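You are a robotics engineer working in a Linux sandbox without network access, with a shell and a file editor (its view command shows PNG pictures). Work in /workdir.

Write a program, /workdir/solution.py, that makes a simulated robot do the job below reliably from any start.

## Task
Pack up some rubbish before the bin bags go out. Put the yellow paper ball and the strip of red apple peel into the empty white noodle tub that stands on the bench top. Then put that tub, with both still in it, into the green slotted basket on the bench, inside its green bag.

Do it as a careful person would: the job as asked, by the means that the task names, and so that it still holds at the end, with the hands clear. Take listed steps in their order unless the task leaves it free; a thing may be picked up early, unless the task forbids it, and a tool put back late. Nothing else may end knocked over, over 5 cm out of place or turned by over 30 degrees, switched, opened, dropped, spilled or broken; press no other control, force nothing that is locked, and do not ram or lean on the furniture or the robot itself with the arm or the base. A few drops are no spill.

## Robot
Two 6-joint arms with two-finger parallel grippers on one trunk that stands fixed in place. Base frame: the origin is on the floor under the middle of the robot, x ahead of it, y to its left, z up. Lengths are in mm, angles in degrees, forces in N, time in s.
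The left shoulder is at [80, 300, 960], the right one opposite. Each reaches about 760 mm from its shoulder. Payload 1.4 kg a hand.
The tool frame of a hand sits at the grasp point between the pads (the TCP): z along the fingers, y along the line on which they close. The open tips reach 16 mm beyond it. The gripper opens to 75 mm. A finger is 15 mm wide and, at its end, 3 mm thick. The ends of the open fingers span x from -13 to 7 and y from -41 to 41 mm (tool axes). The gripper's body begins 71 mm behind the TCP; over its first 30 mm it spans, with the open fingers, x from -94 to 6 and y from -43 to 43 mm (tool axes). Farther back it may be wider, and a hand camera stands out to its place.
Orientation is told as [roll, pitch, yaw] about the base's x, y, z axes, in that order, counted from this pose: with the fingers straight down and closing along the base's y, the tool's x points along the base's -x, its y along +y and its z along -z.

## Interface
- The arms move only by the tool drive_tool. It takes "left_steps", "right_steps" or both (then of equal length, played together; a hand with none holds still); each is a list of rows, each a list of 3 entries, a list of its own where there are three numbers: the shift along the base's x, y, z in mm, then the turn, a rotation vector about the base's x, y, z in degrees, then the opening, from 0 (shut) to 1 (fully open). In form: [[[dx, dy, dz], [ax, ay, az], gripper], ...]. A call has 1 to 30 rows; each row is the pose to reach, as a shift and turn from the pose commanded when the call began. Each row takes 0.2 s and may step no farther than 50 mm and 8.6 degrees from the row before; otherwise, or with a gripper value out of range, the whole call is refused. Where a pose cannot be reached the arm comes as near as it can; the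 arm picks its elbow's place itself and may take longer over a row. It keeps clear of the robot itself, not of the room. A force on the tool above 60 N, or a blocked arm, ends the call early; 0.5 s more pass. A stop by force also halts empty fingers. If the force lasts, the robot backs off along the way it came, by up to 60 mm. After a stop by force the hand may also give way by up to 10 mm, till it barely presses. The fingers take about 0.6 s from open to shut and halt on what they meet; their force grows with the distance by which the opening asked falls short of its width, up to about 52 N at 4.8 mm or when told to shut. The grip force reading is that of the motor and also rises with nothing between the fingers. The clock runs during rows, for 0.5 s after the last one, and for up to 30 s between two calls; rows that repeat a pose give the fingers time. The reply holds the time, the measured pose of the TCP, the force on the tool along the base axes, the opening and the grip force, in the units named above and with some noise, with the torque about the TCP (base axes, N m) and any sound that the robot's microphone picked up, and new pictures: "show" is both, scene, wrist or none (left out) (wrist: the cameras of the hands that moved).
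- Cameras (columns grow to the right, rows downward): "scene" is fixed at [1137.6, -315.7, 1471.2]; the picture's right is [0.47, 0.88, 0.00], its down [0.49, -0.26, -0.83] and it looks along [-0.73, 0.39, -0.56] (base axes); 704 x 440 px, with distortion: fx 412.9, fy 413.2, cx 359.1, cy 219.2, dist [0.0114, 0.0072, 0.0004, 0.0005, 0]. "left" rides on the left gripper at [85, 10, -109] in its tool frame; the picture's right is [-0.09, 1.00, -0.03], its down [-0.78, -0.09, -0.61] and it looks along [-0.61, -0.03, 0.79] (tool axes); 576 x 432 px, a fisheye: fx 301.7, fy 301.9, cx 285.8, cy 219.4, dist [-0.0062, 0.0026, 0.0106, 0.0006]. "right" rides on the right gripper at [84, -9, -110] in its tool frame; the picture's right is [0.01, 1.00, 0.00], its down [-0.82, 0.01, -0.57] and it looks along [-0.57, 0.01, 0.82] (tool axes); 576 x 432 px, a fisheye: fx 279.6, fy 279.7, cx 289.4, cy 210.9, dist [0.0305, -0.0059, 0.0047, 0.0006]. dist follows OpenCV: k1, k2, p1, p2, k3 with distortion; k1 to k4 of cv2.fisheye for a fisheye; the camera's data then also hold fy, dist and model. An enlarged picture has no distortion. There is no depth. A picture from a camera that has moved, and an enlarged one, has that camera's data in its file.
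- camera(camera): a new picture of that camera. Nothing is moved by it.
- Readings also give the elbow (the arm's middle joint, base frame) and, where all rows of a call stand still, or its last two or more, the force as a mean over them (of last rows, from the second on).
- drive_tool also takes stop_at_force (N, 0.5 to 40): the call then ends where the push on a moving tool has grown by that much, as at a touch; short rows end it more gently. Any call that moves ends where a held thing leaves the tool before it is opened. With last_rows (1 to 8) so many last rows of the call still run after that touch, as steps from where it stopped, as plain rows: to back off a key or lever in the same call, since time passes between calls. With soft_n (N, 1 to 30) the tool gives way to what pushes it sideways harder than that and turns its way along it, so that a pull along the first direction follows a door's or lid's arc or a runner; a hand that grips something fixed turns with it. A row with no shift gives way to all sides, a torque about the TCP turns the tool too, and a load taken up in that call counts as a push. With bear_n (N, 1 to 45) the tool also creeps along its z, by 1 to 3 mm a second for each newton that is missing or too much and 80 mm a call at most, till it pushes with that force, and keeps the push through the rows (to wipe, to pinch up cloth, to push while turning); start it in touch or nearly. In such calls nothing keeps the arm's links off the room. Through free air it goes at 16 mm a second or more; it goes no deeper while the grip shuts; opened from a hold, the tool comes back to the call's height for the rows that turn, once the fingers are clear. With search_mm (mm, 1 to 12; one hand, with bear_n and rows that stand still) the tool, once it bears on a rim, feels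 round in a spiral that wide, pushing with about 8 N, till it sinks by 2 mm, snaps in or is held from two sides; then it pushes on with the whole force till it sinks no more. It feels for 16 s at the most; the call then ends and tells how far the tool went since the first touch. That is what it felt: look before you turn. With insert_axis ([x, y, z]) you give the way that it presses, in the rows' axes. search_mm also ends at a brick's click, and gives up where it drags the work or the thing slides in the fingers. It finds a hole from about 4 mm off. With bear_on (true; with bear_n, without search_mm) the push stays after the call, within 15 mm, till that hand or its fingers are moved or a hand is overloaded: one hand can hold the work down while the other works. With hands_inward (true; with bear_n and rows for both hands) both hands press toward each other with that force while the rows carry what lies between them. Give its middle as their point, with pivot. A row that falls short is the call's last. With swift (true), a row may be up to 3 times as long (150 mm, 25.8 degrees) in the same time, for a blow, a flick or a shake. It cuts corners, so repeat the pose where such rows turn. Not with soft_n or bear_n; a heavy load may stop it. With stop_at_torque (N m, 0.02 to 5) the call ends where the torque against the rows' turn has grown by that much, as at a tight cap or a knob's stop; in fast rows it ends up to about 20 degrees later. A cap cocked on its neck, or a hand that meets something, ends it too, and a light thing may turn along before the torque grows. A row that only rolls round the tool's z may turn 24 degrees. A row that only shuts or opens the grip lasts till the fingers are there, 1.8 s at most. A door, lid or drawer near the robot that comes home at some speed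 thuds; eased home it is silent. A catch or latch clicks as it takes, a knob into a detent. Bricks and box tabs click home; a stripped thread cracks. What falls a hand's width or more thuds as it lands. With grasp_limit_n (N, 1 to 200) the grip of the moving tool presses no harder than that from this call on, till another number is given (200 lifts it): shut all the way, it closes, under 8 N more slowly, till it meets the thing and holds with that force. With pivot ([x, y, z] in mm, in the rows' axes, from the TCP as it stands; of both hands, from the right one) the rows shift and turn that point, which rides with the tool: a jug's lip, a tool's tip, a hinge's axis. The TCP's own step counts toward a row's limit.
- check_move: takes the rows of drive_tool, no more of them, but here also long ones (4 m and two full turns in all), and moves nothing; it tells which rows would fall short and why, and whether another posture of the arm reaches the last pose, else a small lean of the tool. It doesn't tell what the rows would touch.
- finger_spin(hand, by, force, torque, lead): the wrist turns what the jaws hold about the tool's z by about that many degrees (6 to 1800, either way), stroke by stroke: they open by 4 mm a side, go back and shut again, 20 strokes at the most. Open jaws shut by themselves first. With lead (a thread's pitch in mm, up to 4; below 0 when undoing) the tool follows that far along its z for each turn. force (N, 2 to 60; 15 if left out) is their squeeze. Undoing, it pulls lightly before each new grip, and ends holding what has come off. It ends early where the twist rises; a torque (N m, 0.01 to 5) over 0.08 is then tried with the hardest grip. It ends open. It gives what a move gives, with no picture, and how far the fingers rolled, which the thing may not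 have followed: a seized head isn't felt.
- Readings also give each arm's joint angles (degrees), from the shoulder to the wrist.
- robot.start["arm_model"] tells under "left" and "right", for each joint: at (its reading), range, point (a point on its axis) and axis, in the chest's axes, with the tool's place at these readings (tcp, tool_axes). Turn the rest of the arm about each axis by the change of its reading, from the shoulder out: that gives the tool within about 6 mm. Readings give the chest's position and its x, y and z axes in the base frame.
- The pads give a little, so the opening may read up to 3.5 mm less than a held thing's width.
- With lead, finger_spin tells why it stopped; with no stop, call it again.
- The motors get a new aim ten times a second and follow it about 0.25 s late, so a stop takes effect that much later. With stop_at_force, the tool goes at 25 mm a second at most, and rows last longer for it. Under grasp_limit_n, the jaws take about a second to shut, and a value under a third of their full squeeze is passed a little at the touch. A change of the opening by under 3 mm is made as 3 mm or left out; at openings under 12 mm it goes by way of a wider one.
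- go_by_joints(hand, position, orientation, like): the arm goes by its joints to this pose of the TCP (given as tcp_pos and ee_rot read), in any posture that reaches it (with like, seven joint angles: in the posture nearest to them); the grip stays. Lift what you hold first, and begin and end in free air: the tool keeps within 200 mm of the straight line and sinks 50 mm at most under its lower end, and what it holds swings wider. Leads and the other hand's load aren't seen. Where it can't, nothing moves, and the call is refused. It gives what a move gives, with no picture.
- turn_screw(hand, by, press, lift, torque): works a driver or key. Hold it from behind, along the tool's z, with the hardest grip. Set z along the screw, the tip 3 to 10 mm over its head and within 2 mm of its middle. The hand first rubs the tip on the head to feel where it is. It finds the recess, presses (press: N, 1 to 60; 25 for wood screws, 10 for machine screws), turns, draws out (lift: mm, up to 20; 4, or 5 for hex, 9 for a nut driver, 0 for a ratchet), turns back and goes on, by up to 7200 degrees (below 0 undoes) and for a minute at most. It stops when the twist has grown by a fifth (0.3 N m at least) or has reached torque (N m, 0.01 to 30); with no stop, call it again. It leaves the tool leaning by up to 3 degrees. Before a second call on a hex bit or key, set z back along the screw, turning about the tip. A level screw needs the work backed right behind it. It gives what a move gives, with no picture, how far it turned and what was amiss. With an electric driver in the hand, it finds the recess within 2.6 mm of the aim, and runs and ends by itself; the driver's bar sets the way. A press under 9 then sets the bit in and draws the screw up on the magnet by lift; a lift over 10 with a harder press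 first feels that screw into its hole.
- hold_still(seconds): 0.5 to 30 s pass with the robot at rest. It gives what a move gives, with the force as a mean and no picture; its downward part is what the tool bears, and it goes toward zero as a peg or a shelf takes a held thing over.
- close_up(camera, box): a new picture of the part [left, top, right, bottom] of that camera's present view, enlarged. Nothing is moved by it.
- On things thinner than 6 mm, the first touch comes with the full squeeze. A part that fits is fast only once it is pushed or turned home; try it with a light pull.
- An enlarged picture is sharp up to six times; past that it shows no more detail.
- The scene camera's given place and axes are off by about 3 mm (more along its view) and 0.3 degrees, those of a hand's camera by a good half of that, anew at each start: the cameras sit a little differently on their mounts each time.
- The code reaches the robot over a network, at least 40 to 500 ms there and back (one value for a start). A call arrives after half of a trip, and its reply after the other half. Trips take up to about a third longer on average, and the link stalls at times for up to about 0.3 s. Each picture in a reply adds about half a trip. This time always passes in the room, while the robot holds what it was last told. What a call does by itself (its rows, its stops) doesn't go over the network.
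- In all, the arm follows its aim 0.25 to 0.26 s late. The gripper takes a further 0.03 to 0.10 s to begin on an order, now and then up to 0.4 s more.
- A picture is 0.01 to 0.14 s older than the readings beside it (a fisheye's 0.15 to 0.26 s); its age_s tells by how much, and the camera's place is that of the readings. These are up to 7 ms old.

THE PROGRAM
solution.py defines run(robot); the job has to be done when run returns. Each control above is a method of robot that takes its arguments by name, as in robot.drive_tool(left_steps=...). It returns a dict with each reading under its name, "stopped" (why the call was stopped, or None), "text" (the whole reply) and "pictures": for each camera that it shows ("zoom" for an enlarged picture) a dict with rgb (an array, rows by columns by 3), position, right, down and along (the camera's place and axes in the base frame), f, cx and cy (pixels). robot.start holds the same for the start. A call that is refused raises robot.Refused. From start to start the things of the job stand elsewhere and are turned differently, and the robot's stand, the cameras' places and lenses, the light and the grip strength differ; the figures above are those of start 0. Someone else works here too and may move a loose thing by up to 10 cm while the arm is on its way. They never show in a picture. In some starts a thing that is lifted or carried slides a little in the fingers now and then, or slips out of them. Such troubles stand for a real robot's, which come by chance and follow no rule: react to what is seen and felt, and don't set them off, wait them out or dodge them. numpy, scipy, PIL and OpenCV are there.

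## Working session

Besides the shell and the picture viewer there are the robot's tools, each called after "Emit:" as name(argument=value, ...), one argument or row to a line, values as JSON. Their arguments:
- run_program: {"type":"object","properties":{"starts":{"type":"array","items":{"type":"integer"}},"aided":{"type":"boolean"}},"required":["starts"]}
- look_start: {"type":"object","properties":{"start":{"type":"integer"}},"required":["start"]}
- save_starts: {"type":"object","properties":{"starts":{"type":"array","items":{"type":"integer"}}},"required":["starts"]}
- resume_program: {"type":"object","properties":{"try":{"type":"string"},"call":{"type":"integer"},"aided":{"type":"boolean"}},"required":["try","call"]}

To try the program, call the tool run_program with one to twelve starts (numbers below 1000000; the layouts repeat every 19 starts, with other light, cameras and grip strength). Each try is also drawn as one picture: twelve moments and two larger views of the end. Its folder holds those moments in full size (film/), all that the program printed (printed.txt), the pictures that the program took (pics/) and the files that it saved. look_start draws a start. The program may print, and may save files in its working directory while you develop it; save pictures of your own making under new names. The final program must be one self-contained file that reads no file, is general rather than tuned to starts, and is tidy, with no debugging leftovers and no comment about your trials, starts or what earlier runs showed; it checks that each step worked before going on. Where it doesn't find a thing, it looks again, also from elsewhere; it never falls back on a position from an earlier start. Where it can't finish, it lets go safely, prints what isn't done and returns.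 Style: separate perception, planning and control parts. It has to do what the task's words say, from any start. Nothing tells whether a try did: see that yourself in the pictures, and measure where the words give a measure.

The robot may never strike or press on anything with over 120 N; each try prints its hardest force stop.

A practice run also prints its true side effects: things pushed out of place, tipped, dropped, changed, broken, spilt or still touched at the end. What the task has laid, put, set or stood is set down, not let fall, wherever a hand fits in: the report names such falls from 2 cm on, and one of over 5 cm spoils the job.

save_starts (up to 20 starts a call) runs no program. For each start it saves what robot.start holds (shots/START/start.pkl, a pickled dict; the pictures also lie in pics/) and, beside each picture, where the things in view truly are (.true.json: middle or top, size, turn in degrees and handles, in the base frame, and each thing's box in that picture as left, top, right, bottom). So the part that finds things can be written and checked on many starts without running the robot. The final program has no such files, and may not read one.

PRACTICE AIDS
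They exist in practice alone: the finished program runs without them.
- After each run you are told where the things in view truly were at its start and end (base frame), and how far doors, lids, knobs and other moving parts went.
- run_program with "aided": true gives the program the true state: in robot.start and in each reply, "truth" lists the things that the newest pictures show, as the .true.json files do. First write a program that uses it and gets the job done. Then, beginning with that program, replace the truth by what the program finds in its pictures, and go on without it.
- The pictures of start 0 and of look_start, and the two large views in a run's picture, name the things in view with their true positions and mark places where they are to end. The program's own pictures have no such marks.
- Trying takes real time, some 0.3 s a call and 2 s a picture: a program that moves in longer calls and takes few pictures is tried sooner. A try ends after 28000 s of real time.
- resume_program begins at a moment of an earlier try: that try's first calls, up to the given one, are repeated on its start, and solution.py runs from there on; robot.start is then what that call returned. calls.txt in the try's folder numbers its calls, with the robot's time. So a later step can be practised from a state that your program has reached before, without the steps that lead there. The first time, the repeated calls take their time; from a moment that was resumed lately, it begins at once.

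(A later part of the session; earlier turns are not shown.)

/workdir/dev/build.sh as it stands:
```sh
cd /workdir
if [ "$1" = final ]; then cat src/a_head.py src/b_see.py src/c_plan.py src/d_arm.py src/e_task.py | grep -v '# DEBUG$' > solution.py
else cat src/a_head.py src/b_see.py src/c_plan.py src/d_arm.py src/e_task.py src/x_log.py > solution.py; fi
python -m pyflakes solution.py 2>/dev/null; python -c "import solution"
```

```bash
cd /workdir && head -c 29000 src/b_see.py
```

```text
# ---------------------------------------------------------------------------------------------
# Perception
# ---------------------------------------------------------------------------------------------

class View:
    """One picture with its camera's geometry."""

    def __init__(self, picture):
        self.rgb = np.asarray(picture["rgb"])
        self.pose = Pose(np.array(picture["position"], float),
                         np.column_stack([picture["right"], picture["down"], picture["along"]]).astype(float))
        self.focal = np.array([picture["f"], picture.get("fy", picture["f"])], float)
        self.centre = np.array([picture["cx"], picture["cy"]], float)
        self.fisheye = picture.get("model") == "fisheye"
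        self.dist = np.array(picture.get("dist", np.zeros(5)), float)
        self.size = np.array(self.rgb.shape[1::-1])

    def project(self, points):
        d = self.pose.local(np.asarray(points, float))
        if self.fisheye:
            off = np.maximum(np.hypot(d[..., :1], d[..., 1:2]), 1e-9)
            angle = np.arctan2(off, d[..., 2:])
            square = np.minimum(angle, 1.3) ** 2
            flat = d[..., :2] / off * angle * (1 + square * np.polyval(self.dist[3::-1], square))
        else:
            flat = d[..., :2] / np.maximum(d[..., 2:], 1e-3)
            k1, k2, p1, p2, k3 = self.dist
            square = np.minimum((flat ** 2).sum(-1, keepdims=True), 2.0)
            skew = 2 * np.clip(flat @ [p2, p1], -0.1, 0.1)[..., None]
            flat = flat * (np.polyval([k3, k2, k1, 1], square) + skew) + square * [p2, p1]
        return flat * self.focal + self.centre

    def rays(self, pixels):
        flat = (np.asarray(pixels, float) - self.centre) / self.focal
        if self.fisheye:
            seen = np.maximum(np.linalg.norm(flat, axis=-1, keepdims=True), 1e-9)
            angle = seen
            for _ in range(6):
                angle = seen / (1 + angle ** 2 * np.polyval(self.dist[3::-1], angle ** 2))
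            d = np.concatenate([flat / seen * np.sin(angle), np.cos(angle)], -1)
        else:
            plain = cv2.undistortPoints(flat.reshape(-1, 1, 2), np.eye(3), self.dist).reshape(flat.shape)
            d = np.concatenate([plain, np.ones_like(plain[..., :1])], -1)
        return unit(d @ self.pose.R.T)

    def at_height(self, pixels, z):
        """Where the pixels' rays meet a level plane; far away for rays that miss it."""
        rays = self.rays(pixels)
        return self.pose.p + rays * (z - self.pose.p[2]) / np.minimum(rays[..., 2:], -1e-3)

    def shows(self, pixels, margin=2):
        return ((pixels >= margin) & (pixels <= self.size - 1 - margin)).all(-1)

    def pixels_per_mm(self, point):
        d = self.pose.local(point)
        return self.focal[0] / (np.linalg.norm(d) if self.fisheye else max(d[2], 1.0))

    def sample(self, layer, pixels):
        """The layer's values at the pixels; zero outside the picture."""
        column, row = np.moveaxis(np.rint(np.clip(pixels, 0, self.size - 1)).astype(int), -1, 0)
        return layer[row, column] * self.shows(pixels)

    def log_colour(self, blur):
        return np.log(cv2.GaussianBlur(self.rgb.astype(np.float32), (0, 0), blur) + 4)


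class Tint:
    """Hue, colour strength and lightness against the bench's own colour, which takes out the camera's cast.

    Red has a hue of about 15 degrees, orange 55, yellow 85 and the bag's green 115.
    """

    def __init__(self, view, on_bench, span=130):
        colour = view.log_colour(0.8)
        pixels = view.project(grid(on_bench, span, span / 20))
        column, row = np.rint(pixels[view.shows(pixels)]).astype(int).T
        near = colour[row, column] if len(row) > 50 else colour[::8, ::8].reshape(-1, 3)
        plain = np.ptp(near, axis=1) <= max(0.36, np.percentile(np.ptp(near, axis=1), 15))
        near = near[plain]
        colour -= np.median(near[near[:, 1] >= np.percentile(near[:, 1], 85) - 0.35], axis=0)
        self.chroma = (colour[..., 0] - colour[..., 1]) + 1j * (colour[..., 1] - colour[..., 2])
        self.hue, self.strength, self.lightness = np.angle(self.chroma, deg=True), abs(self.chroma), colour[..., 1]

    def mask(self, hues, strength):
        return (self.hue > hues[0]) & (self.hue < hues[1]) & (self.strength > strength)


class Edges:
    """Edge directions as doubled-angle complex numbers, so that only edges along an outline add up."""

    def __init__(self, view, grain):
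        self.view = view
        colour = view.log_colour(grain)
        grey = colour.mean(-1)
        layers = (grey, 1.2 * (colour[..., 0] - grey), 1.2 * (colour[..., 2] - grey))
        slopes = [(cv2.Sobel(a, cv2.CV_32F, 1, 0) + 1j * cv2.Sobel(a, cv2.CV_32F, 0, 1)) * grain / 8 for a in layers]
        self.field = sum(s * s for s in slopes) / (sum(abs(s) ** 2 for s in slopes) + 0.022 ** 2)

    def spread(self, pixels):
        """The field, widened so that an outline that is some pixels off still scores."""
        def blurred(sigma):
            return cv2.GaussianBlur(self.field.real, (0, 0), sigma) + 1j * cv2.GaussianBlur(self.field.imag, (0, 0), sigma)

        return blurred(pixels) - 0.6 * blurred(3 * pixels + 2)

    def score(self, layer, points, tangents):
        pixels = self.view.project(points)
        along = (self.view.project(points + tangents) - pixels) @ [1, 1j]
        return -(self.view.sample(layer, pixels) * np.conj(along / (abs(along) + 1e-9)) ** 2).real


RIM_POINTS, FOOT_POINTS = 44, 12


def outline(vessel, feet, axes, eye, side_heights):
    """Points and tangents of what a vessel shows to an eye: its rim, its two flanks and the front of its foot.

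    From straight above only the rim shows; the other tangents are then zero.
    """
    to_eye = eye - feet
    rise = (to_eye * axes).sum(-1, keepdims=True)
    front = to_eye - rise * axes
    distance = np.linalg.norm(front, axis=-1, keepdims=True) + 1e-6
    front, flare = front / distance, (vessel.rim - vessel.foot) / vessel.height
    front, across, axes = front[:, None], np.cross(axes, front)[:, None], np.broadcast_to(axes, feet.shape)[:, None]
    flank = np.arccos(np.clip((vessel.foot + flare * rise) / distance, -1, 1))
    heights = np.r_[np.full(RIM_POINTS, vessel.height), np.zeros(FOOT_POINTS), side_heights, side_heights]
    angles = np.hstack([np.linspace(-np.pi, np.pi, RIM_POINTS, endpoint=False) + 0 * flank,
                        np.linspace(-0.9, 0.9, FOOT_POINTS) * flank,
                        np.repeat([-1, 1], len(side_heights)) * flank])[..., None]
    outward = np.cos(angles) * front + np.sin(angles) * across
    points = feet[:, None] + outward * vessel.radius_at(heights)[:, None] + axes * heights[:, None]
    tangents = np.cos(angles) * across - np.sin(angles) * front
    flanks = slice(RIM_POINTS + FOOT_POINTS, None)
    tangents[:, flanks] = axes + flare * outward[:, flanks]
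    tangents[flank[:, 0] < 0.4, RIM_POINTS:] = 0
    return points, tangents


@dataclass
class SeenTub:
    foot: np.ndarray
    axis: np.ndarray
    share: float

    @property
    def sure(self):
        return self.share > 0.5

    def foot_on(self, bench, view):
        """The foot's place if the tub stands on a bench of known height."""
        return view.at_height(view.project(self.foot + 60 * self.axis), bench + 60) - 60 * UP


class TubFinder:
    """Fits the tub's outline to a picture's edges. A fit counts if enough of that outline is seen."""

    def __init__(self, view, near):
        self.view, scale = view, view.pixels_per_mm(near + TUB.height * UP)
        self.edges = Edges(view, max(0.8, 0.7 * scale))
        self.rough, self.middling, self.fine = (self.edges.spread(max(0.5, mm * scale)) for mm in (2.5, 1.2, 0.4))

    def outline(self, feet, axes):
        return outline(TUB, feet, axes, self.view.pose.p, np.linspace(10, 80, 7))

    def scores(self, layer, feet, axes):
        return self.edges.score(layer, *self.outline(feet, axes))

    def polish(self, foot, axis, slack):
        """Refine a rough place. The tub's known size gives its distance; slack bounds its lean."""
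        rim = foot + axis * TUB.height
        sight, sideways = rim - self.view.pose.p, unit(np.cross(axis, [1, 0.1, 0]))
        across = unit(np.cross(sight, sideways + axis))
        shifts = np.array([10 * across, 10 * unit(np.cross(sight, across)), 0.04 * sight + 5 * unit(sight)])
        leans = np.radians(slack) * np.array([sideways, np.cross(axis, sideways)])

        def placed(x):
            axes = unit(axis + x[3:].T @ leans)
            return rim + x[:3].T @ shifts - axes * TUB.height, axes

        x = np.zeros(5)
        for layer, span in ((self.middling, 1), (self.fine, 0.3)):
            x, value = best_of(lambda x: -self.scores(layer, *placed(x)).mean(-1), around(x, span), 25, 60)
        foot, axis = placed(x)
        points, tangents = self.outline(foot[None], axis[None])
        seen = self.edges.score(self.edges.field, points, tangents) > 0.25
        return value, SeenTub(foot, axis, seen.sum() / tangents.any(-1).sum())

    def best_among(self, feet, axes, slack):
        axes = np.broadcast_to(axes, feet.shape)
        rims, fits = feet + axes * TUB.height, []
        rating = np.concatenate([self.scores(self.rough, feet[i:i + 3000], axes[i:i + 3000]).mean(-1)
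                                 for i in range(0, len(feet), 3000)])
        for _ in range(3):
            best = rating.argmax()
            fits.append(self.polish(feet[best], axes[best], slack))
            rating[np.linalg.norm(rims - rims[best], axis=1) + np.linalg.norm(feet - feet[best], axis=1) < 30] = -1
        return min(fits, key=lambda fit: fit[0])[1]

    def standing(self, near, span, slack=0.0):
        heights = (-14, 0, 14) if slack else (0,)
        return self.best_among(np.vstack([grid(near + dz * UP, span, 4) for dz in heights]), UP, slack)

    def held(self, tool, tub_in_tool):
        """The tub in the fingers, where it may have swung or slid."""
        swings = np.meshgrid(np.arange(-8, 9, 4), np.arange(-40, 41, 4), np.arange(-15, 16, 3))
        R = tool.R @ turn("xyz", *swings).reshape(-1, 3, 3)
        slides = (-8, -2, 4, 10, 16)
        feet = np.vstack([tool.point([0, 0, slide]) + R @ tub_in_tool.p for slide in slides])
        return self.best_among(feet, np.tile(R @ tub_in_tool.R[:, 2], (len(slides), 1)), 5)


BAG_SHAPE = np.vstack([ring(radius, z, 32) for z, radius in ((105, 88), (135, 104), (165, 114), (195, 116), (218, 106))])


def find_bag(view, near, span):
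    """Roughly the foot of the basket, from the silhouette of its bright green bag; None if there is none."""
    scale = view.pixels_per_mm(near + 150 * UP)
    green = closed(Tint(view, near, 220).mask((100, 125), 0.42), 9 * scale)
    green = cv2.GaussianBlur(green.astype(np.float32), (0, 0), 3 * scale)
    feet = grid(near, span, 12)
    filled = view.sample(green, view.project(feet[:, None] + BAG_SHAPE[::3])).mean(-1)
    if filled.max() < 0.5:
        return None
    foot = feet[filled.argmax()]
    for reach in (48, 9):
        hull = cv2.convexHull(view.project(foot + BAG_SHAPE).astype(np.float32), returnPoints=False).ravel()
        border = strung(BAG_SHAPE[np.r_[hull, hull[0]]], 10)
        outward = unit(border - 165 * UP) * 7
        feet = grid(foot, reach, reach / 12)[:, None]
        contrast = (view.sample(green, view.project(feet + border - outward))
                    - view.sample(green, view.project(feet + border + outward)))
        foot = feet[contrast.mean(-1).argmax(), 0]
    return foot


def fit_basket(view, rough):
    """The basket's foot from its own edges: the flanks, the foot, and the rim that shows through the bag."""
    scale = view.pixels_per_mm(rough + 150 * UP)
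    edges = Edges(view, max(0.8, 0.7 * scale))
    layer, feet, heights = edges.spread(max(0.6, 1.0 * scale)), grid(rough, 20, 1), np.linspace(12, 80, 8)
    outer = edges.score(layer, *outline(Vessel(69, BASKET.rim, 206), feet, UP, view.pose.p, heights))
    inner = edges.score(layer, *outline(Vessel(69, BASKET_INSIDE.rim, 208), feet, UP, view.pose.p, heights))
    rating = np.c_[outer, inner[:, :RIM_POINTS]].mean(-1) - 1e-4 * ((feet - rough) ** 2).sum(-1)
    return feet[rating.argmax()]


def disc(pixels):
    return cv2.getStructuringElement(cv2.MORPH_ELLIPSE, (int(pixels) | 1,) * 2)


def closed(mask, pixels):
    return cv2.morphologyEx(mask.astype(np.uint8), cv2.MORPH_CLOSE, disc(pixels))


def opened(mask, pixels):
    return cv2.morphologyEx(mask.astype(np.uint8), cv2.MORPH_OPEN, disc(pixels))


@dataclass
class Patch:
    """A coloured patch of a picture, taken as a thing at a known height."""
    eye: np.ndarray
    middle: np.ndarray
    heading: float
    length: float
    breadth: float
    hue: float
    strength: float
    lightness: float
    alone: float
    doubt: float = 0.0

    @property
    def ray(self):
        return unit(self.middle - self.eye)

    def misses(self, point):
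        return np.linalg.norm(np.cross(self.ray, point - self.eye))


def patches(view, tint, mask, near, span):
    """The mask's patches within the span about a place, at that place's height."""
    scale = view.pixels_per_mm(near)
    labels, _ = ndimage.label(ndimage.binary_fill_holes(closed(mask, 4 * scale)))
    bare = (tint.strength < 0.14) & (tint.lightness > -0.8)
    for number, box in enumerate(ndimage.find_objects(labels), 1):
        pixels = np.argwhere(labels[box] == number)[:, ::-1] + [box[1].start, box[0].start]
        if len(pixels) < max(8, 25 * scale ** 2):
            continue
        middle = view.at_height(pixels.mean(0), near[2])
        if np.linalg.norm(middle - near) > span:
            continue
        facing = view.rays(pixels) * np.linalg.norm(middle - view.pose.p)
        breadth, length = 4 * np.sqrt(excess(np.linalg.eigvalsh(np.cov(facing.T))[1:]))
        along = np.linalg.eigh(np.cov(view.at_height(pixels, near[2])[:, :2].T))[1][:, 1]
        column, row = pixels[mask[pixels[:, 1], pixels[:, 0]]].T
        chroma = tint.chroma[row, column].mean()
        yield Patch(view.pose.p, middle, np.degrees(np.arctan2(along[1], along[0])), length, breadth,
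                    np.angle(chroma, deg=True), abs(chroma), np.median(tint.lightness[row, column]),
                    view.sample(bare, view.project(middle + ring(48, 0, 24))).mean())


def outside(value, low, high, unit_size):
    return (max(low - value, value - high, 0.0) / unit_size) ** 2


class Ball:
    name, middle_height, apparent_size = "the yellow paper ball", BALL_MIDDLE, 49.5
    opening, held_widths = 75.0, (22, 68)

    @staticmethod
    def mask(tint):
        return tint.mask((64, 104), 0.2)

    @staticmethod
    def doubt(p):
        return (outside(p.hue, 76, 95, 3) + outside(p.strength, 0.3, 0.75, 0.08) + outside(p.length, 48, 62, 6)
                + outside(p.breadth, 42, 56, 7) + outside(p.alone, 0.6, 1, 0.3))

    @staticmethod
    def moved(before, after):
        return np.linalg.norm(after.middle - before.middle) > 35

    @staticmethod
    def load(tool, patch):
        """Spheres, in the tool frame, that stand for it once the fingers have closed on it."""
        return np.r_[tool.local(patch.middle) * [1, 0, 1], BALL_RADIUS][None]


class Peel:
    name, middle_height, apparent_size = "the apple peel", PEEL_MIDDLE, None
    opening, held_widths = 38.0, (1.5, 34)

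    @staticmethod
    def mask(tint):
        return tint.mask((-25, 66), 0.22)

    @staticmethod
    def doubt(p):
        return (outside(p.hue, 0, 42, 6) + outside(p.lightness, -2.2, -0.6, 0.2) + outside(p.length, 26, 48, 6)
                + outside(p.breadth, 7, 14, 2.5) + outside(p.strength, 0.4, 2, 0.06) + outside(p.alone, 0.55, 1, 0.2))

    @staticmethod
    def moved(before, after):
        return Ball.moved(before, after) or abs((after.heading - before.heading + 90) % 180 - 90) > 25

    @staticmethod
    def load(tool, patch):
        along = unit(np.cross(tool.R[:, 1], UP))
        return np.c_[tool.local(patch.middle + np.outer([-19, 0, 19], along)) * [1, 0, 1], np.full(3, 7.0)]


class TubWall:
    name, held_widths = "the tub", (1.0, 14)


LITTER = (Ball, Peel)


def find_litter(view, kind, near, span, most_doubt=9.0):
    """Patches that may be this piece of litter, the likeliest first."""
    tint = Tint(view, near - kind.middle_height * UP)
    found = list(patches(view, tint, kind.mask(tint), near, span))
    for patch in found:
        patch.doubt = kind.doubt(patch) + (np.linalg.norm(patch.middle - near) / span) ** 2
    return sorted((patch for patch in found if patch.doubt < most_doubt), key=lambda patch: patch.doubt)


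def triangulate(kind, sightings, height, height_error):
    """The place that agrees best with a hand's lines of sight, the litter's apparent size and its expected height."""
    rows, values = [UP / height_error], [height / height_error]
    for patch in sightings:
        distance = np.linalg.norm(patch.middle - patch.eye)
        across = (np.eye(3) - np.outer(patch.ray, patch.ray)) / (1.5 + 0.04 * excess(distance - 130))
        rows, values = rows + list(across), values + list(across @ patch.eye)
        if kind.apparent_size:
            distance *= kind.apparent_size / np.sqrt(patch.length * patch.breadth)
            rows, values = rows + [patch.ray / 9], values + [(patch.ray @ patch.eye + distance) / 9]
    return np.linalg.lstsq(np.array(rows), np.array(values), rcond=None)[0]


def litter_in_tub(view, foot):
    """What shows within the standing tub's rim, and where. Either face of the peel is redder than the ball."""
    scale, tint = view.pixels_per_mm(foot), Tint(view, foot)
    rim = np.rint(view.project(foot + ring(TUB.rim - 4, TUB.height, 24))).astype(np.int32)
    coloured = tint.mask((-30, 106), 0.2) & (cv2.fillPoly(np.zeros(tint.hue.shape, np.uint8), [rim], 1) > 0)
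    ball = opened(closed(coloured & (tint.hue > 60), 3 * scale), 26 * scale) > 0
    peel = opened(coloured & (tint.hue < (np.median(tint.hue[ball]) - 10 if ball.any() else 80)), 3) > 0
    found = {}
    for kind, mask in ((Ball, ball), (Peel, peel)):
        if mask.sum() > 25 * scale ** 2:
            found[kind] = view.at_height(np.argwhere(mask).mean(0)[::-1], foot[2] + 4 + kind.middle_height)
    return found


class BareBench:
    """A map of how far each place lies from anything that isn't bare bench top."""
    STEP, SPAN = 4.0, 400.0

    def __init__(self, view, tub_foot):
        count = int(2 * self.SPAN / self.STEP) + 1
        points = grid(tub_foot, self.SPAN, self.STEP).reshape(count, count, 3)
        self.corner, pixels, tint = points[0, 0], view.project(points), Tint(view, tub_foot)
        layers = [cv2.remap(np.ascontiguousarray(layer, np.float32), pixels.astype(np.float32), None, cv2.INTER_LINEAR)
                  for layer in (tint.chroma.real, tint.chroma.imag, tint.lightness)]
        red, yellow, light = (cv2.GaussianBlur(layer, (0, 0), 1.2) for layer in layers)
        slope = np.sqrt(sum(np.hypot(*np.gradient(layer)) ** 2 for layer in (2 * red, 2 * yellow, light)))
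        bare = (np.hypot(red, yellow) < 0.055) & (abs(light) < 0.6) & (slope < 0.035) & view.shows(pixels)
        labels, _ = ndimage.label(ndimage.binary_opening(ndimage.median_filter(bare, 3), iterations=3))
        beside = labels[np.linalg.norm(points - tub_foot, axis=-1) < 130]
        bare = labels == 1 + np.bincount(beside, minlength=2)[1:].argmax()
        shadow = view.at_height(view.project(tub_foot + TUB_POINTS * [1.45, 1.45, 1.1]), tub_foot[2])
        own = cv2.convexHull(np.rint((shadow - self.corner)[:, 1::-1] / self.STEP).astype(np.int32))
        self.distance = ndimage.distance_transform_edt(cv2.fillPoly(bare.astype(np.uint8), [own], 1)) * self.STEP

    def room(self, points):
        return ndimage.map_coordinates(self.distance, (points - self.corner)[:, :2].T / self.STEP, order=0)



class Overview:
    """Finds things with the fixed camera. Its methods give None where they find nothing."""
    WORK_MIDDLE, WORK_SPAN = np.array([540.0, 20.0, 760.0]), 420

    def __init__(self, robot):
        self.robot, self.view = robot, View(robot.start["pictures"]["scene"])
        self.bench, self.heights = self.WORK_MIDDLE[2], []

    @property
    def middle(self):
        return np.r_[self.WORK_MIDDLE[:2], self.bench]

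    def look(self):
        self.view = View(self.robot.camera(camera="scene")["pictures"]["scene"])

    def close_up(self, point, radius):
        half = np.minimum(radius * self.view.pixels_per_mm(point) / self.view.size[1], 0.5) * self.view.size
        centre = np.clip(self.view.project(point), half, self.view.size - half)
        box = np.rint(np.r_[centre - half, centre + half]).astype(int).tolist()
        return View(self.robot.close_up(camera="scene", box=box)["pictures"]["zoom"])

    def tub(self):
        rough = TubFinder(self.view, self.middle).standing(self.middle, 320).foot_on(self.bench, self.view)
        view = self.close_up(rough + TUB.height / 2 * UP, 90)
        seen = TubFinder(view, rough).standing(rough, 28)
        if not seen.sure or abs(seen.foot[2] - self.bench) > 40:
            return None
        if not self.heights:
            self.note_bench(seen.foot[2])
        return seen.foot_on(self.bench, view)

    def note_bench(self, height):
        self.heights.append(height)
        self.bench = np.mean(self.heights)

    def basket(self):
        rough = find_bag(self.view, self.middle, self.WORK_SPAN)
        return None if rough is None else self.basket_near(rough)

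    def basket_near(self, place):
        view = self.close_up(place + 120 * UP, 190)
        bag = find_bag(view, np.r_[place[:2], self.bench], 120)
        return None if bag is None else (bag + fit_basket(view, bag)) / 2

    def litter(self, kind):
        found = []
        for rough in find_litter(self.view, kind, self.middle + kind.middle_height * UP, self.WORK_SPAN + 80, 16)[:3]:
            found += find_litter(self.close_up(rough.middle, 85), kind, rough.middle, 50)
            if found and found[-1].doubt < 2:
                break
        return min(found, key=lambda patch: patch.doubt, default=None)
```

```bash
cd /workdir && ls . dev runs* 2>/dev/null | head -100; cat dev/out.py dev/ev.py dev/pics.py dev/common.py dev/ed.py
```

```text
.:
dev
old
pics
runs
shots
solution.py
src
start0
view

dev:
bare.py
bas1.py
bas2.py
bas3.py
build.sh
cal1.py
col.py
common.py
ed.py
ev.py
fitv.py
handview.py
intub.py
jam.py
k.py
kin0.py
lit1.py
mont.py
opt.py
out.py
ov.py
pics.py
prof.py
s1.py
t1.py
t2.py
track.py
tub1.py
tub2.py

runs:
002_start0
003_start0
004_start0
005_start1
005_start10
005_start11
005_start13
005_start7
005_start9
008_start61
008_start62
008_start63
008_start64
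009_start61
009_start63
009_start64
009_start68
from common import *
import re
run=sys.argv[1];lo,hi=(int(sys.argv[2]),int(sys.argv[3])) if len(sys.argv)>3 else (0,9999)
n=0
for l in open(glob.glob(f'runs/*{run}/out.txt')[0]):
    m=re.match(r'  #(\d+)',l)
    if m: n=int(m[1])
    l=re.sub(r'np\.float\d+\(([^)]*)\)',r'\1',l.rstrip());l=re.sub(r'(\d\.\d\d)\d+',r'\1',l).replace('array','').replace(', ',',')
    l=re.sub(r'(middle|heading|length|breadth|strength|lightness|alone|doubt)=',lambda m:m[1][:2],l)
    l=re.sub(r'eye=\([^)]*\),','',l).replace('Patch','').replace('the yellow paper ','').replace('the apple ','')
    if m: l=re.sub(r'(\d)\.\d([,\]])',r'\1\2',l)
    if lo<=n<=hi: print(l[:330])
# events from aided logs: truth changes
from common import *
import re
for d in sorted(sum([glob.glob(f'runs/{a}*') if 'start' not in a else glob.glob(f'runs/{a}') for a in sys.argv[1:]],[])):
    log=pickle.load(open(d+'/log.pkl','rb'));prev={};print('==',d);w={'left':75,'right':75};ev=[]
    b=truth(log[0][2]['truth'])['tub']['foot_top_z'][0]
    for i,(n,k,r) in enumerate(log):
        T=truth(r.get('truth',[]));s=''
        for nm in('ball','peel','tub','basket'):
            if not T[nm]: continue
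            c=np.array(T[nm]['centre'])
            if nm in prev and np.linalg.norm(c-prev[nm])>3.5:
                dl=c-prev[nm]
                if not(nm!='tub' and T['tub'] and np.linalg.norm(dl-(T['tub']['centre']-prev['tub']))<0.5*np.linalg.norm(dl)) and not(np.linalg.norm(dl)>30 and n=='drive_tool' and any(np.linalg.norm(dl-k[h][-1][0])<0.5*np.linalg.norm(dl) for h in k if 'steps' in h)):
                    s+=f' {nm}{dl.astype(int).tolist()}h{int(c[2]-b)}t{T[nm]["tilt"]}'.replace(', ',',')
            prev[nm]=c
        if s: ev.append(f'#{i}'+(f"w{r[('left' if 'left_steps' in k else 'right')+'_gripper_width']:.0f}" if n=='drive_tool' else '')+s)
    print(' | '.join(ev))
    for l in open(d+'/out.txt'):
        if 'TROUBLE' in l or 'Error' in l: print('   ',l.strip()[:150])
# pics.py run call-index... -> view/a.png ; no indices: list picture calls
from common import *
ims=[];log=None
for a in sys.argv[1:]:
    if 'start' in a: log=load(a);run=a;continue
    n,k,r=log[int(a)]
    im=list(r['pictures'].values())[0]['rgb'][...,::-1];s=min(576/im.shape[1],432/im.shape[0]);im=cv2.resize(im,None,fx=s,fy=s)
    im=np.pad((255*(im/255.)**0.75).astype(np.uint8),((0,432-im.shape[0]),(0,576-im.shape[1]),(0,0)));cv2.putText(im,f'{run} #{a}',(4,14),0,0.5,(0,255,255),1);ims.append(im)
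if not ims: print([(i,k.get('camera') if n=='camera' else 'z') for i,(n,k,r) in enumerate(log) if n in('camera','close_up')]);sys.exit()
c=min(3,len(ims)) if len(ims)!=4 else 2
while len(ims)%c: ims.append(0*ims[0])
im=np.vstack([np.hstack(ims[i:i+c]) for i in range(0,len(ims),c)])
if len(ims)>4: im=cv2.resize(im,None,fx=.8,fy=.8,interpolation=cv2.INTER_AREA)
cv2.imwrite('view/a.png',im)
import sys;sys.path.insert(0,'/workdir')
import pickle,numpy as np,cv2,glob,json
np.set_printoptions(precision=1,suppress=True,linewidth=200)
def load(run):
    log=pickle.load(open(glob.glob(f'/workdir/runs/*{run}/log.pkl')[0],'rb'))
    for _,_,r in log:
        for p in r.get('pictures',{}).values():
            if 'png' in p: p['rgb']=cv2.imdecode(p['png'],1)
    return log
def shot(s):
    d=pickle.load(open(f'/workdir/shots/{s}/start.pkl','rb'));T=[]
    for c in('scene','right','left'): T+=json.load(open(f'/workdir/shots/{s}/pics/000_{c}.true.json'))['things']
    return d,truth(T)
def truth(T):
    def g(n,f=lambda t:True):
        c=[t for t in T if t['name']==n and f(t)]
        return min(c,key=lambda t:t['centre'][1]) if c else None
    return dict(ball=g('paper ball',lambda t:t['size']==[60,55,48]),peel=g('apple peel'),tub=g('noodle tub',lambda t:t['centre'][1]<395 or t['centre'][0]>430),basket=g('waste basket',lambda t:t['centre'][1]<410))
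def sub(path,a,b,count=1):
    path='/workdir/src/'+path;s=open(path).read(); assert a in s,(path,a); open(path,'w').write(s.replace(a,b,count))
def between(path,a,b,new):
    path='/workdir/src/'+path;s=open(path).read(); i=s.index(a); j=s.index(b,i) if b else len(s); open(path,'w').write(s[:i]+new+s[j:])
A,B,C,D,E='a_head.py','b_see.py','c_plan.py','d_arm.py','e_task.py'
```

```bash
cd /workdir && python dev/out.py 009_start68 6 30
```

```text
  #9 t11.8 r n13 d[237,242,6] p[635,-61,895] r[0,-45,22] F[0,0,1] w75.1 g0.0
sight ball [(mi([663.6,-33.3,797.5]),he-144.60,le47.45,br43.71,hue=90.19,st0.46,li-0.05,al0.66,do0.01)]
in tool [ 39.4  16.3 107.2]
grasp [673.1 -27.3 791.9] [-0.  46.   0.2] 9.64
  #11 t14.3 r n8 d[17,25,-58] p[650,-35,835] r[0,-46,24] F[-7,-3,0] w75.1 g0.0
sight ball [(mi([659.7,-34.4,791.9]),he-149.63,le49.73,br44.61,hue=91.42,st0.45,li-0.12,al0.87,do0.01)]
in tool [20.2 -1.8 46.9]
grasp [669.3 -29.2 788.8] [-0.  44.8 -0.1] 8.89
  #13 t16.4 r n6 d[11,1,-46] p[665,-32,793] r[-0,-45,23] F[-8,-3,1] w75.1 g0.2
sight ball [(mi([662.5,-36.5,788.8]),he-151.21,le50.33,br45.93,hue=91.40,st0.44,li-0.23,al0.54,do0.04)]
in tool [ 0.9 -0.8  7.4]
  #15 t19.1 r n2 d[0,0,0] p[665,-33,791] r[-0,-44,24] F[-15,-6,1] w48.3 g7.1
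  #16 t20.9 r n6 d[-29,-13,83] p[634,-45,859] r[-0,-44,24] F[13,6,-0] w42.4 g9.3
release [14.2  6.3 45.6  4.6 34.1  5.1] 15.89
  #17 t24.2 r n11 d[-201,91,57] p[433,43,925] r[6,-33,44] F[2,1,1] w41.9 g6.0
sight right [495.9 134.7 772.9] [-1.2 -3.9 57.2] 0.84
   foot [492.5 124.  765.7] skew [-3.9  1.2  0. ]
release [12.8  6.1 44.2  5.1 31.9  5. ] 14.39
  #19 t28.7 r n16 d[61,88,-115] p[491,132,803] r[8,-34,45] F[10,10,-1] w41.9 g6.1
release lag [ -2.7  -2.  -11.4]
  #20 t34.5 r n2 d[0,0,0] p[490,132,802] r[8,-34,45] F[0,1,-0] w49.7 g0.1
  #21 t36.1 r n5 d[3,-1,31] p[495,132,836] r[5,-34,47] F[-3,-4,-1] w49.7 g0.0
  #22 t41.9 r n2 d[0,0,0] p[495,131,833] r[5,-34,47] F[5,5,0] w50.0 g0.1
  #23 t43.7 r n6 d[-5,-10,78] p[489,121,904] r[5,-36,46] F[-0,-1,-2] w50.0 g0.0
  #25 t49.2 r n23 d[-13,29,-0] p[476,153,925] r[-31,12,136] F[-4,-5,0] w50.2 g0.2
sight right [470.5 189.5 733. ] [-1.2 -1.2 57.3] 0.6
  #27 t51.6 r n4 d[-46,37,-11] p[432,188,911] r[-30,15,141] F[-1,-5,-0] w50.2 g0.1
sight right [375.5 183.9 777.6] [ 0.9  1.2 57.3] 0.41
TROUBLE the tub isn't where it was
  #29 t53.4 r n2 d[0,0,0] p[432,188,911] r[-30,15,141] F[-2,-6,-0] w50.2 g0.1
  #30 t59.7 r n28 d[-156,-488,209] p[278,-298,1118] r[0,-34,-0] F[0,1,1] w50.5 g0.1
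survey None [543.2 343.  769.6]
TROUBLE the tub wasn't found
survey None [542.2 343.5 769.6]
TROUBLE the tub wasn't found
survey [263.9 -72.9 769.6] [542.2 343.5 769.6]
TROUBLE ball wasn't found
```

```bash
cd /workdir && cat dev/track.py; grep -h "lag" runs/00[89]*/out.txt
```

```text
from common import *
import solution as S
log=load(sys.argv[1])
class Rb: start=log[0][2]
A={h:S.Arm(Rb,h) for h in('left','right')}
for i,(n,k,r) in enumerate(log):
    if n!='drive_tool':continue
    h='left' if 'left_steps' in k else 'right';a=A[h];rows=k[h+'_steps']
    ps=[a.aim]+[S.Pose(a.aim.p+w[0],S.turn_by(w[1])@a.aim.R) for w in rows]
    a.aim=ps[-1];a.reading=r
    q=[a.kin.joints(p)[0] for p in ps]
    print(i,h[0],'dq',q[-1]-q[max(0,len(q)-4)],'err',(a.kin.joints(a.pose)[0]-q[-1]),a.pose.p-a.aim.p)
release lag [1.  3.  7.2]
release lag [ 0.5 -1.6  2.1]
release lag [-1.6  2.1  0.4]
grasp lag [ 0.8  0.9 -1.2] 1.8665187705154358e-08
end lag [ 0.4  0.7 -0.8]
release lag [ 5.1  3.  11.8]
release lag [1.7 2.7 4.6]
grasp lag [-2.1  1.6 -0.4] 9.487889742450257e-09
end lag [ 0.3 -0.8 -0.2]
release lag [ 4.9  5.9 11. ]
release lag [-0.3 -0.9  1.6]
release lag [ 0.6  2.3 10.2]
release lag [-0.6 -0.  -1.1]
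release lag [-2.1 -0.7 -0.3]
release lag [-0.4 -0.9 -0.6]
release lag [0.6 1.6 4.2]
release lag [ -2.7  -2.  -11.4]
```

```bash
cd /workdir && sh dev/build.sh; for r in 009_start68 009_start61 009_start63; do echo $r; python dev/track.py $r | head -24; done
```

```text
009_start68
1 l dq [0. 0. 0. 0. 0. 0.] err [ 0.1  0.  -0.  -0.  -0.  -0. ] [0.  0.4 0. ]
2 l dq [ 0.  -5.4 -2.3  0.2  0.1  0. ] err [ 0.1  0.7  0.5 -0.1  0.1 -0. ] [ 0.1  0.1 -4.8]
3 l dq [-0.2 -8.6  1.7 -3.  -0.3 -0.2] err [-0.   0.3 -0.3  0.6  0.   0.1] [-1.1  0.  -0.3]
9 r dq [ 4.2  4.9 -6.9 -6.   0.1  0. ] err [-0.3 -0.8  0.4  0.2 -0.2  0.1] [-0.3 -2.3  5.4]
11 r dq [ 0.   4.4 -3.7 -0.9  0.   0. ] err [-0.  -1.   1.   0.   0.1  0.1] [-1.7 -1.4  4.1]
13 r dq [-0.   5.7 -6.3  0.6 -0.  -0. ] err [-0.  -0.7  0.  -0.2  0.1  0.3] [2.5 0.7 8.2]
15 r dq [0. 0. 0. 0. 0. 0.] err [-0.1 -0.5 -0.1 -0.1 -0.1  0.1] [2.3 0.  6.2]
16 r dq [-0.  -7.4  5.7  2.2 -0.  -0. ] err [ 0.   1.1 -0.4 -0.2  0.   0.1] [ 0.6  0.3 -8.3]
17 r dq [ 1.6 -1.1 10.  -7.5 -0.8 -0.3] err [-0.2 -0.1  0.1  0.1  0.2  0.3] [ 1.1 -1.9  0.3]
19 r dq [-0.7  0.7  4.9 -6.8 -2.4  2.2] err [ 0.2  0.7 -0.1  0.2  0.4 -0.1] [-2.  -0.7 -6.9]
20 r dq [0. 0. 0. 0. 0. 0.] err [ 0.2  0.6  0.3 -0.1  0.2 -0.2] [-2.8 -1.  -8.2]
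21 r dq [ 0.4 -0.4 -3.8  4.2  1.5 -1.3] err [-0.2  0.7 -0.3 -0.  -0.7  0.2] [-0.1 -0.1 -4.9]
22 r dq [0. 0. 0. 0. 0. 0.] err [-0.2  0.7  0.1 -0.2 -0.7  0.1] [-0.8 -1.1 -7.5]
23 r dq [-0.1 -4.1 -0.3  2.2 -0.3  0.7] err [ 0.   1.6 -0.4  0.4 -0.1 -0.1] [ -1.5  -1.1 -14.5]
25 r dq [-0.5  6.6 -1.4  0.6 -1.6  0.4] err [ 0.2 -0.5 -0.3  0.1 -0.1  0.1] [-1.   2.2  6.7]
27 r dq [ 5.   2.2 -2.1  1.2  2.5  0.4] err [-0.2 -0.  -0.9  0.7 -0.6  0.3] [ 0.9 -0.1  3.6]
29 r dq [0. 0. 0. 0. 0. 0.] err [-0.2 -0.1 -0.7  0.6 -0.6  0.2] [ 0.8 -0.   3.5]
30 r dq [-5.  -6.6  4.4  2.  -1.5  7.2] err [ 0.5  0.6 -0.6 -0.   0.3  0. ] [2.5 0.8 1.3]
009_start61
1 l dq [0. 0. 0. 0. 0. 0.] err [0. 0. 0. 0. 0. 0.] [0. 0. 0.]
2 l dq [-0.  -5.4 -2.4  0.3 -0.  -0. ] err [-0.1  0.6  0.4 -0.1 -0.2 -0.1] [ 0.4  0.  -4.4]
3 l dq [-0.2 -8.6  1.8 -3.   0.1 -0.1] err [-0.1  0.5 -0.5  0.6  0.   0. ] [-0.2 -0.3 -0.2]
9 r dq [ 4.6  4.4 -6.9 -4.1  0.1  0. ] err [-0.2 -0.7  0.5  0.3 -0.4 -0.2] [-1.1 -2.2  3.6]
11 r dq [-0.   3.8 -2.4 -1.5 -0.  -0. ] err [-0.1 -0.7  0.3  0.4 -0.1 -0.1] [-0.7 -1.1  4.8]
13 r dq [ 0.   5.8 -6.   0.4  0.   0. ] err [ 0.1 -1.   1.   0.1  0.4  0. ] [-1.3 -0.4  4.8]
15 r dq [0. 0. 0. 0. 0. 0.] err [ 0.1 -0.1 -0.3  0.2  0.1  0.1] [0.2 1.6 2.4]
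16 r dq [-0.  -5.4  3.4  2.  -0.  -0. ] err [ 0.1  1.  -0.2 -0.3  0.1  0.1] [-0.1  0.6 -8.1]
17 r dq [ 4.9 -4.3  1.   5.2 -2.1 -1. ] err [-0.3  0.8  0.6 -0.5  0.3  0.1] [ 2.3 -2.3 -9.7]
19 r dq [-1.   2.4  1.7 -4.6 -3.5  1.7] err [ 0.2 -1.4  0.4 -0.   0.3 -0. ] [ 0.4  2.1 11.6]
20 r dq [0. 0. 0. 0. 0. 0.] err [ 0.1 -1.4  0.5 -0.1  0.1 -0.1] [ 0.6  1.9 11.5]
21 r dq [ 0.8 -1.5 -2.   3.9  2.9 -1.5] err [-0.3  1.3  0.3 -0.4 -0.5  0.1] [ -0.2  -2.8 -14. ]
22 r dq [0. 0. 0. 0. 0. 0.] err [-0.3  1.5 -1.5  1.1 -0.3  0.2] [ 0.6 -2.1 -7.8]
23 r dq [-0.1 -3.4 -0.6  2.6  0.1  0.3] err [-0.2  1.1  0.3  0.1 -0.2 -0.1] [ -0.5  -2.9 -12.6]
25 r dq [  1.5   0.6  -0.4   0.4   1.7 -10. ] err [-0.1 -0.8  0.5 -0.1 -0.3  0.4] [ 0.5 -0.9  5.4]
29 r dq [-3.5  0.4 -0.3  2.9 -0.8 14.1] err [ 0.1 -0.2  0.2 -0.2  0.1 -0.6] [-0.1  0.8  1.2]
30 r dq [-2.3  0.3 -0.1  1.9 -0.5  9.2] err [ 0.2 -0.2  0.5 -0.3  0.4 -0. ] [-0.7  0.3 -0.8]
32 r dq [-0.1  1.6  3.6 -4.8 -0.  -0.1] err [ 0.2 -0.5 -0.4  0.3  0.2  0.3] [1.4 2.4 6.2]
34 r dq [-0.1  1.4  0.8 -2.3  0.  -0.3] err [ 0.2 -0.5 -1.3  1.2  0.1  0.5] [2.1 3.3 9.6]
35 r dq [ 0.1  0.4  0.5 -1.   0.  -0.1] err [ 0.1 -1.1 -1.2  1.6  0.   0.2] [ 2.   2.8 14.7]
37 r dq [0. 0. 0. 0. 0. 0.] err [-0.  -1.3 -0.8  2.2  0.5 -0.1] [ 0.3 -2.  14.5]
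38 r dq [ 0.2 -1.  -5.5  6.4  0.   0.2] err [-0.3  1.5 -0.5  0.5  0.2 -0.4] [ -0.8  -4.1 -10.4]
39 r dq [ 4.6 -2.2  2.1 -4.   2.3 -7.8] err [-0.3  0.9 -0.4  0.6 -0.6  0.3] [ 0.5 -1.6 -7.8]
41 r dq [ 1.1  1.2  2.5 -4.5  4.9 -1.2] err [-0.1 -1.7 -0.5  0.6 -0.2  0.2] [ 3.2  3.8 19.3]
009_start63
1 l dq [0. 0. 0. 0. 0. 0.] err [ 0.  0. -0.  0.  0.  0.] [0.1 0.1 0. ]
2 l dq [-0.  -5.4 -2.3  0.2 -0.1 -0. ] err [ 0.2  0.4  0.5 -0.   0.   0.1] [-0.8  0.9 -3.9]
3 l dq [-0.1 -8.6  1.7 -3.   0.2 -0.1] err [ 0.1  0.3 -0.3  0.6  0.1  0.2] [-0.9  0.4 -0.4]
9 r dq [  2.9   6.8 -10.9  -4.6  -0.1   0.1] err [-0.2 -0.5 -0.1  0.6  0.2 -0.2] [-1.  -2.7  4.2]
11 r dq [-0.   3.8 -1.6 -2.3 -0.  -0. ] err [-0.1 -0.6 -0.2  0.9  0.  -0.1] [-1.  -1.6  5.9]
13 r dq [ 0.   4.9 -4.3 -0.7  0.   0. ] err [-0.1 -0.9  0.5  0.5 -0.1  0. ] [-1.4 -1.1  5.2]
15 r dq [0. 0. 0. 0. 0. 0.] err [-0.1 -0.7  0.6 -0.8 -0.  -0. ] [ 2.6 -0.9  4.6]
16 r dq [ 0.  -6.1  3.   3.1  0.   0. ] err [-0.1  1.3 -0.5 -0.   0.1  0. ] [ 0.2 -1.1 -9.8]
17 r dq [ 3.5 -1.5 -1.8  5.6 -4.6 -6.8] err [-0.4  0.9 -0.3  0.5  0.3  0.1] [ 1.3 -4.2 -6.9]
19 r dq [-0.6  2.6  1.7 -3.4 -3.   0.1] err [ 0.2 -0.6 -0.4  0.5  0.5  0.1] [0.4 1.5 7.3]
20 r dq [0. 0. 0. 0. 0. 0.] err [ 0.2 -0.7 -0.3  0.5  0.5  0.2] [0.1 1.6 7.8]
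21 r dq [ 0.5 -1.4 -1.5  2.3  2.3 -0. ] err [-0.2  0.9  0.8 -0.5 -0.2  0.1] [ -1.9  -3.5 -12.8]
22 r dq [0. 0. 0. 0. 0. 0.] err [-0.2  1.2 -0.   0.2 -0.3  0.1] [ -1.8  -3.  -11.2]
23 r dq [-0.2 -3.8  0.2  1.5 -0.2  0.9] err [ 0.1  0.7  0.3 -0.2  0.2 -0.3] [-1.1 -0.2 -8.4]
25 r dq [ 2.3 -0.   0.   0.2  4.3 -8.3] err [-0.3 -0.1 -0.   0.  -0.2  0.5] [ 1.5 -1.6  1.1]
29 r dq [-3.1  0.8 -0.1  0.2  0.5 14.3] err [ 0.3 -1.   0.9 -0.4  0.1 -0.2] [-1.9  1.8  4.9]
30 r dq [-2.1  0.5 -0.1  0.1  0.3  9.6] err [ 0.3 -0.3  0.1  0.2 -0.1 -0.5] [-2.   2.4  1.9]
32 r dq [-0.4  2.4  1.2 -3.7 -0.1 -0.4] err [ 0.2 -0.9  0.3  0.1  0.1  0.3] [0.1 1.6 7.3]
34 r dq [-0.3  2.5 -1.4 -1.2 -0.1 -0.3] err [ 0.3 -0.4 -0.9  1.4  0.   0.3] [-1.3  2.7  7.3]
35 r dq [-0.1  0.2  1.3 -1.   0.  -0. ] err [ 0.4 -1.2 -0.7  1.1  0.1  0.3] [ 1.5  4.4 14.3]
37 r dq [0. 0. 0. 0. 0. 0.] err [ 0.2 -0.9 -0.8  0.   0.1  0.1] [ 5.8  3.6 13.1]
38 r dq [ 0.6 -3.8 -2.3  5.6  0.3  0.6] err [-0.3  1.9 -1.4  0.8 -0.5 -0.3] [ -0.   -2.5 -11.4]
39 r dq [ 4.  -2.3  1.4  0.4  0.5 -8. ] err [-0.2  1.3 -0.8  0.7 -0.3  0.4] [ 0.5 -1.1 -8.3]
41 r dq [ 0.5  3.6 -4.2  3.   4.1 -1. ] err [-0.  -1.2  0.9 -0.3 -0.6  0.1] [-0.8  1.5  6.1]
```

```bash
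cd /workdir && python dev/out.py 008_start62 40 200 | tail -42; python dev/pics.py 008_start62; python dev/pics.py 008_start63; cat dev/bare.py dev/fitv.py
```

```text
  #41 t86.6 r n14 d[-22,-1,-125] p[425,106,789] r[-19,-22,54] F[-0,-0,3] w4.2 g7.7
release lag [-1.6  2.1  0.4]
  #42 t87.9 r n2 d[0,0,0] p[426,105,789] r[-19,-22,54] F[-0,-0,0] w14.3 g0.1
  #43 t90.9 r n9 d[3,2,142] p[426,104,912] r[-19,-24,54] F[8,10,1] w14.3 g0.1
  #44 t95.7 r n19 d[-40,77,18] p[389,180,941] r[-24,12,146] F[-0,-2,-0] w75.0 g0.0
sight right [402.9 120.5 765.2] [ 5.7  3.  56.9] 0.84
   foot [420.6 129.8 764.5] skew [ 6.8 -7.  -0. ]
in tub {<class '<run_path>.Ball'>: ([412.6,149. ,792.5]),<class '<run_path>.Peel'>: ([460.3,131.3,774.5])}
  #46 t103.1 r n28 d[-111,-481,177] p[279,-299,1119] r[0,-35,-0] F[0,0,3] w75.0 g0.0
survey [416.2 126.1 766. ] [522.5 338.  766. ]
  #50 t109.6 l n12 d[104,-225,-180] p[382,76,937] r[6,-18,-37] F[-5,5,-2] w45.6 g0.0
sight left [404.6 129.9 766.7] [ 0.8 -1.4 57.3] 0.6
   foot [407.  125.7 765.8] skew [-1.4 -0.8  0. ]
  #52 t113.2 l n7 d[-21,5,-60] p[365,78,881] r[7,-17,-38] F[0,0,2] w45.6 g0.1
sight left [408.3 123.3 766. ] [-1.5  2.1 57.2] 0.93
   foot [405.2 127.4 766.5] skew [0.7 0.7 0. ]
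  #54 t116.2 l n5 d[5,2,-34] p[370,79,847] r[6,-19,-38] F[-0,-1,1] w45.6 g0.1
grasp lag [ 0.8  0.9 -1.2] 1.86e-08
  #55 t120.0 l n2 d[0,0,0] p[368,80,844] r[6,-19,-38] F[0,0,0] w4.4 g20.8
  #56 t122.2 l n6 d[2,-4,51] p[367,80,885] r[6,-19,-38] F[-0,0,-2] w4.4 g21.1
held [-1.7  0.3  3.4] [ 0.8 -0.6 -0. ] 0.91
  #58 t127.6 l n16 d[82,73,250] p[451,148,1139] r[5,-38,-21] F[4,-3,5] w4.4 g20.6
  #59 t131.7 l n16 d[57,131,-39] p[508,280,1108] r[2,-32,0] F[-1,-1,0] w4.4 g21.2
held [-0.4  0.1  0.4] [ 0.2 -0.4  0.1] 0.93
basket [522.5 338.  766. ] [523.  336.8 766. ]
end [ -7.2   3.   82.9   2.3  -8.4 -20. ] 40.44
  #62 t139.3 l n24 d[9,15,-205] p[519,293,898] r[-10,-20,7] F[5,-0,1] w4.4 g21.1
end lag [ 0.4  0.7 -0.8]
  #63 t140.6 l n2 d[0,0,0] p[518,294,896] r[-10,-20,7] F[5,-0,0] w14.5 g0.0
  #64 t144.7 l n16 d[-9,-16,213] p[510,279,1109] r[2,-33,-1] F[5,0,4] w14.5 g0.1
  #65 t149.9 l n21 d[53,111,-52] p[560,390,1065] r[-25,13,99] F[-1,-0,0] w74.5 g0.1
  #67 t155.7 l n21 d[-283,-91,56] p[280,300,1118] r[0,-35,0] F[1,0,2] w74.5 g0.0
[(4, 'scene'), (5, 'z'), (6, 'z'), (8, 'right'), (9, 'scene'), (10, 'z'), (12, 'right'), (14, 'right'), (16, 'right'), (20, 'right'), (23, 'scene'), (24, 'z'), (25, 'z'), (27, 'right'), (28, 'scene'), (29, 'z'), (31, 'right'), (33, 'right'), (36, 'right'), (40, 'right'), (45, 'right'), (47, 'scene'), (48, 'z'), (49, 'z'), (51, 'left'), (53, 'left'), (57, 'left'), (60, 'left'), (61, 'z'), (66, 'left'), (68, 'z')]
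[(4, 'scene'), (5, 'z'), (6, 'z'), (8, 'right'), (9, 'scene'), (10, 'z'), (12, 'right'), (14, 'right'), (16, 'right'), (20, 'right'), (25, 'right'), (26, 'scene'), (27, 'z'), (30, 'right'), (32, 'right'), (34, 'right'), (39, 'scene'), (40, 'z'), (41, 'z'), (43, 'right'), (44, 'scene'), (45, 'z'), (47, 'right'), (49, 'right'), (51, 'right'), (55, 'right'), (60, 'right'), (62, 'right'), (64, 'scene'), (65, 'z'), (66, 'z'), (68, 'left'), (70, 'left'), (74, 'left'), (76, 'left'), (77, 'z'), (82, 'left'), (84, 'z')]
from common import *
import solution as S
ims=[]
for s in map(int,sys.argv[1:]):
    d,T=shot(s);v=S.View(d['pictures']['scene']);b=T['tub']['foot_top_z'][0];tr=np.array(T['tub']['centre'][:2]+[b])
    B=S.BareBench(v,tr);p=v.project(S.grid(tr,400,4).reshape(201,201,3)).astype('f')
    im=cv2.remap(v.rgb[:,:,::-1].copy(),p,None,1);im=(255*(im/255.)**.7).astype(np.uint8)
    for t,c in((0,(0,0,255)),(75,(0,255,0))): cv2.drawContours(im,cv2.findContours((B.distance>t).astype(np.uint8),cv2.RETR_LIST,1)[0],-1,c)
    im=im[::-1,::-1].copy();cv2.putText(im,str(s),(2,14),0,.5,(0,255,255));ims.append(im)
cv2.imwrite('view/a.png',np.vstack([np.hstack(ims[i:i+8]) for i in range(0,len(ims),8)]))
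# overlay tub fit on wrist pictures: fitv.py run idx... 
from common import *
import solution as S
ims=[]
for a in sys.argv[1:]:
    if 'start' in a: log=load(a);run=a;continue
    n,k,r=log[int(a)];v=S.View(list(r['pictures'].values())[0]);T=truth(r['truth'])['tub'] if 'truth' in r else None
    near=np.array(T['centre'][:2]+[T['foot_top_z'][0]])
    f=S.TubFinder(v,near).standing(near,36,7);print(run,a,f.foot+f.axis*85-near-[0,0,85],f.axis*57.3,round(f.share,2))
    im=(255*(v.rgb[...,::-1]/255.)**0.75).astype(np.uint8).copy()
    o=S.outline(S.TUB,f.foot[None],f.axis[None],v.pose.p,np.linspace(10,75,7))
    for p in v.project(o[0][0]): cv2.circle(im,tuple(np.rint(p).astype(int)),1,(0,0,255),-1)
    cv2.putText(im,f'{run} #{a}',(4,424),0,0.5,(0,255,255),1);ims.append(im)
c=min(3,len(ims))
while len(ims)%c: ims.append(0*ims[0])
cv2.imwrite('view/a.png',np.vstack([np.hstack(ims[i:i+c]) for i in range(0,len(ims),c)]))
```

```bash
cd /workdir && python dev/pics.py 008_start62 61 66 68 008_start63 77 82 84
```

```text
(no output)
```

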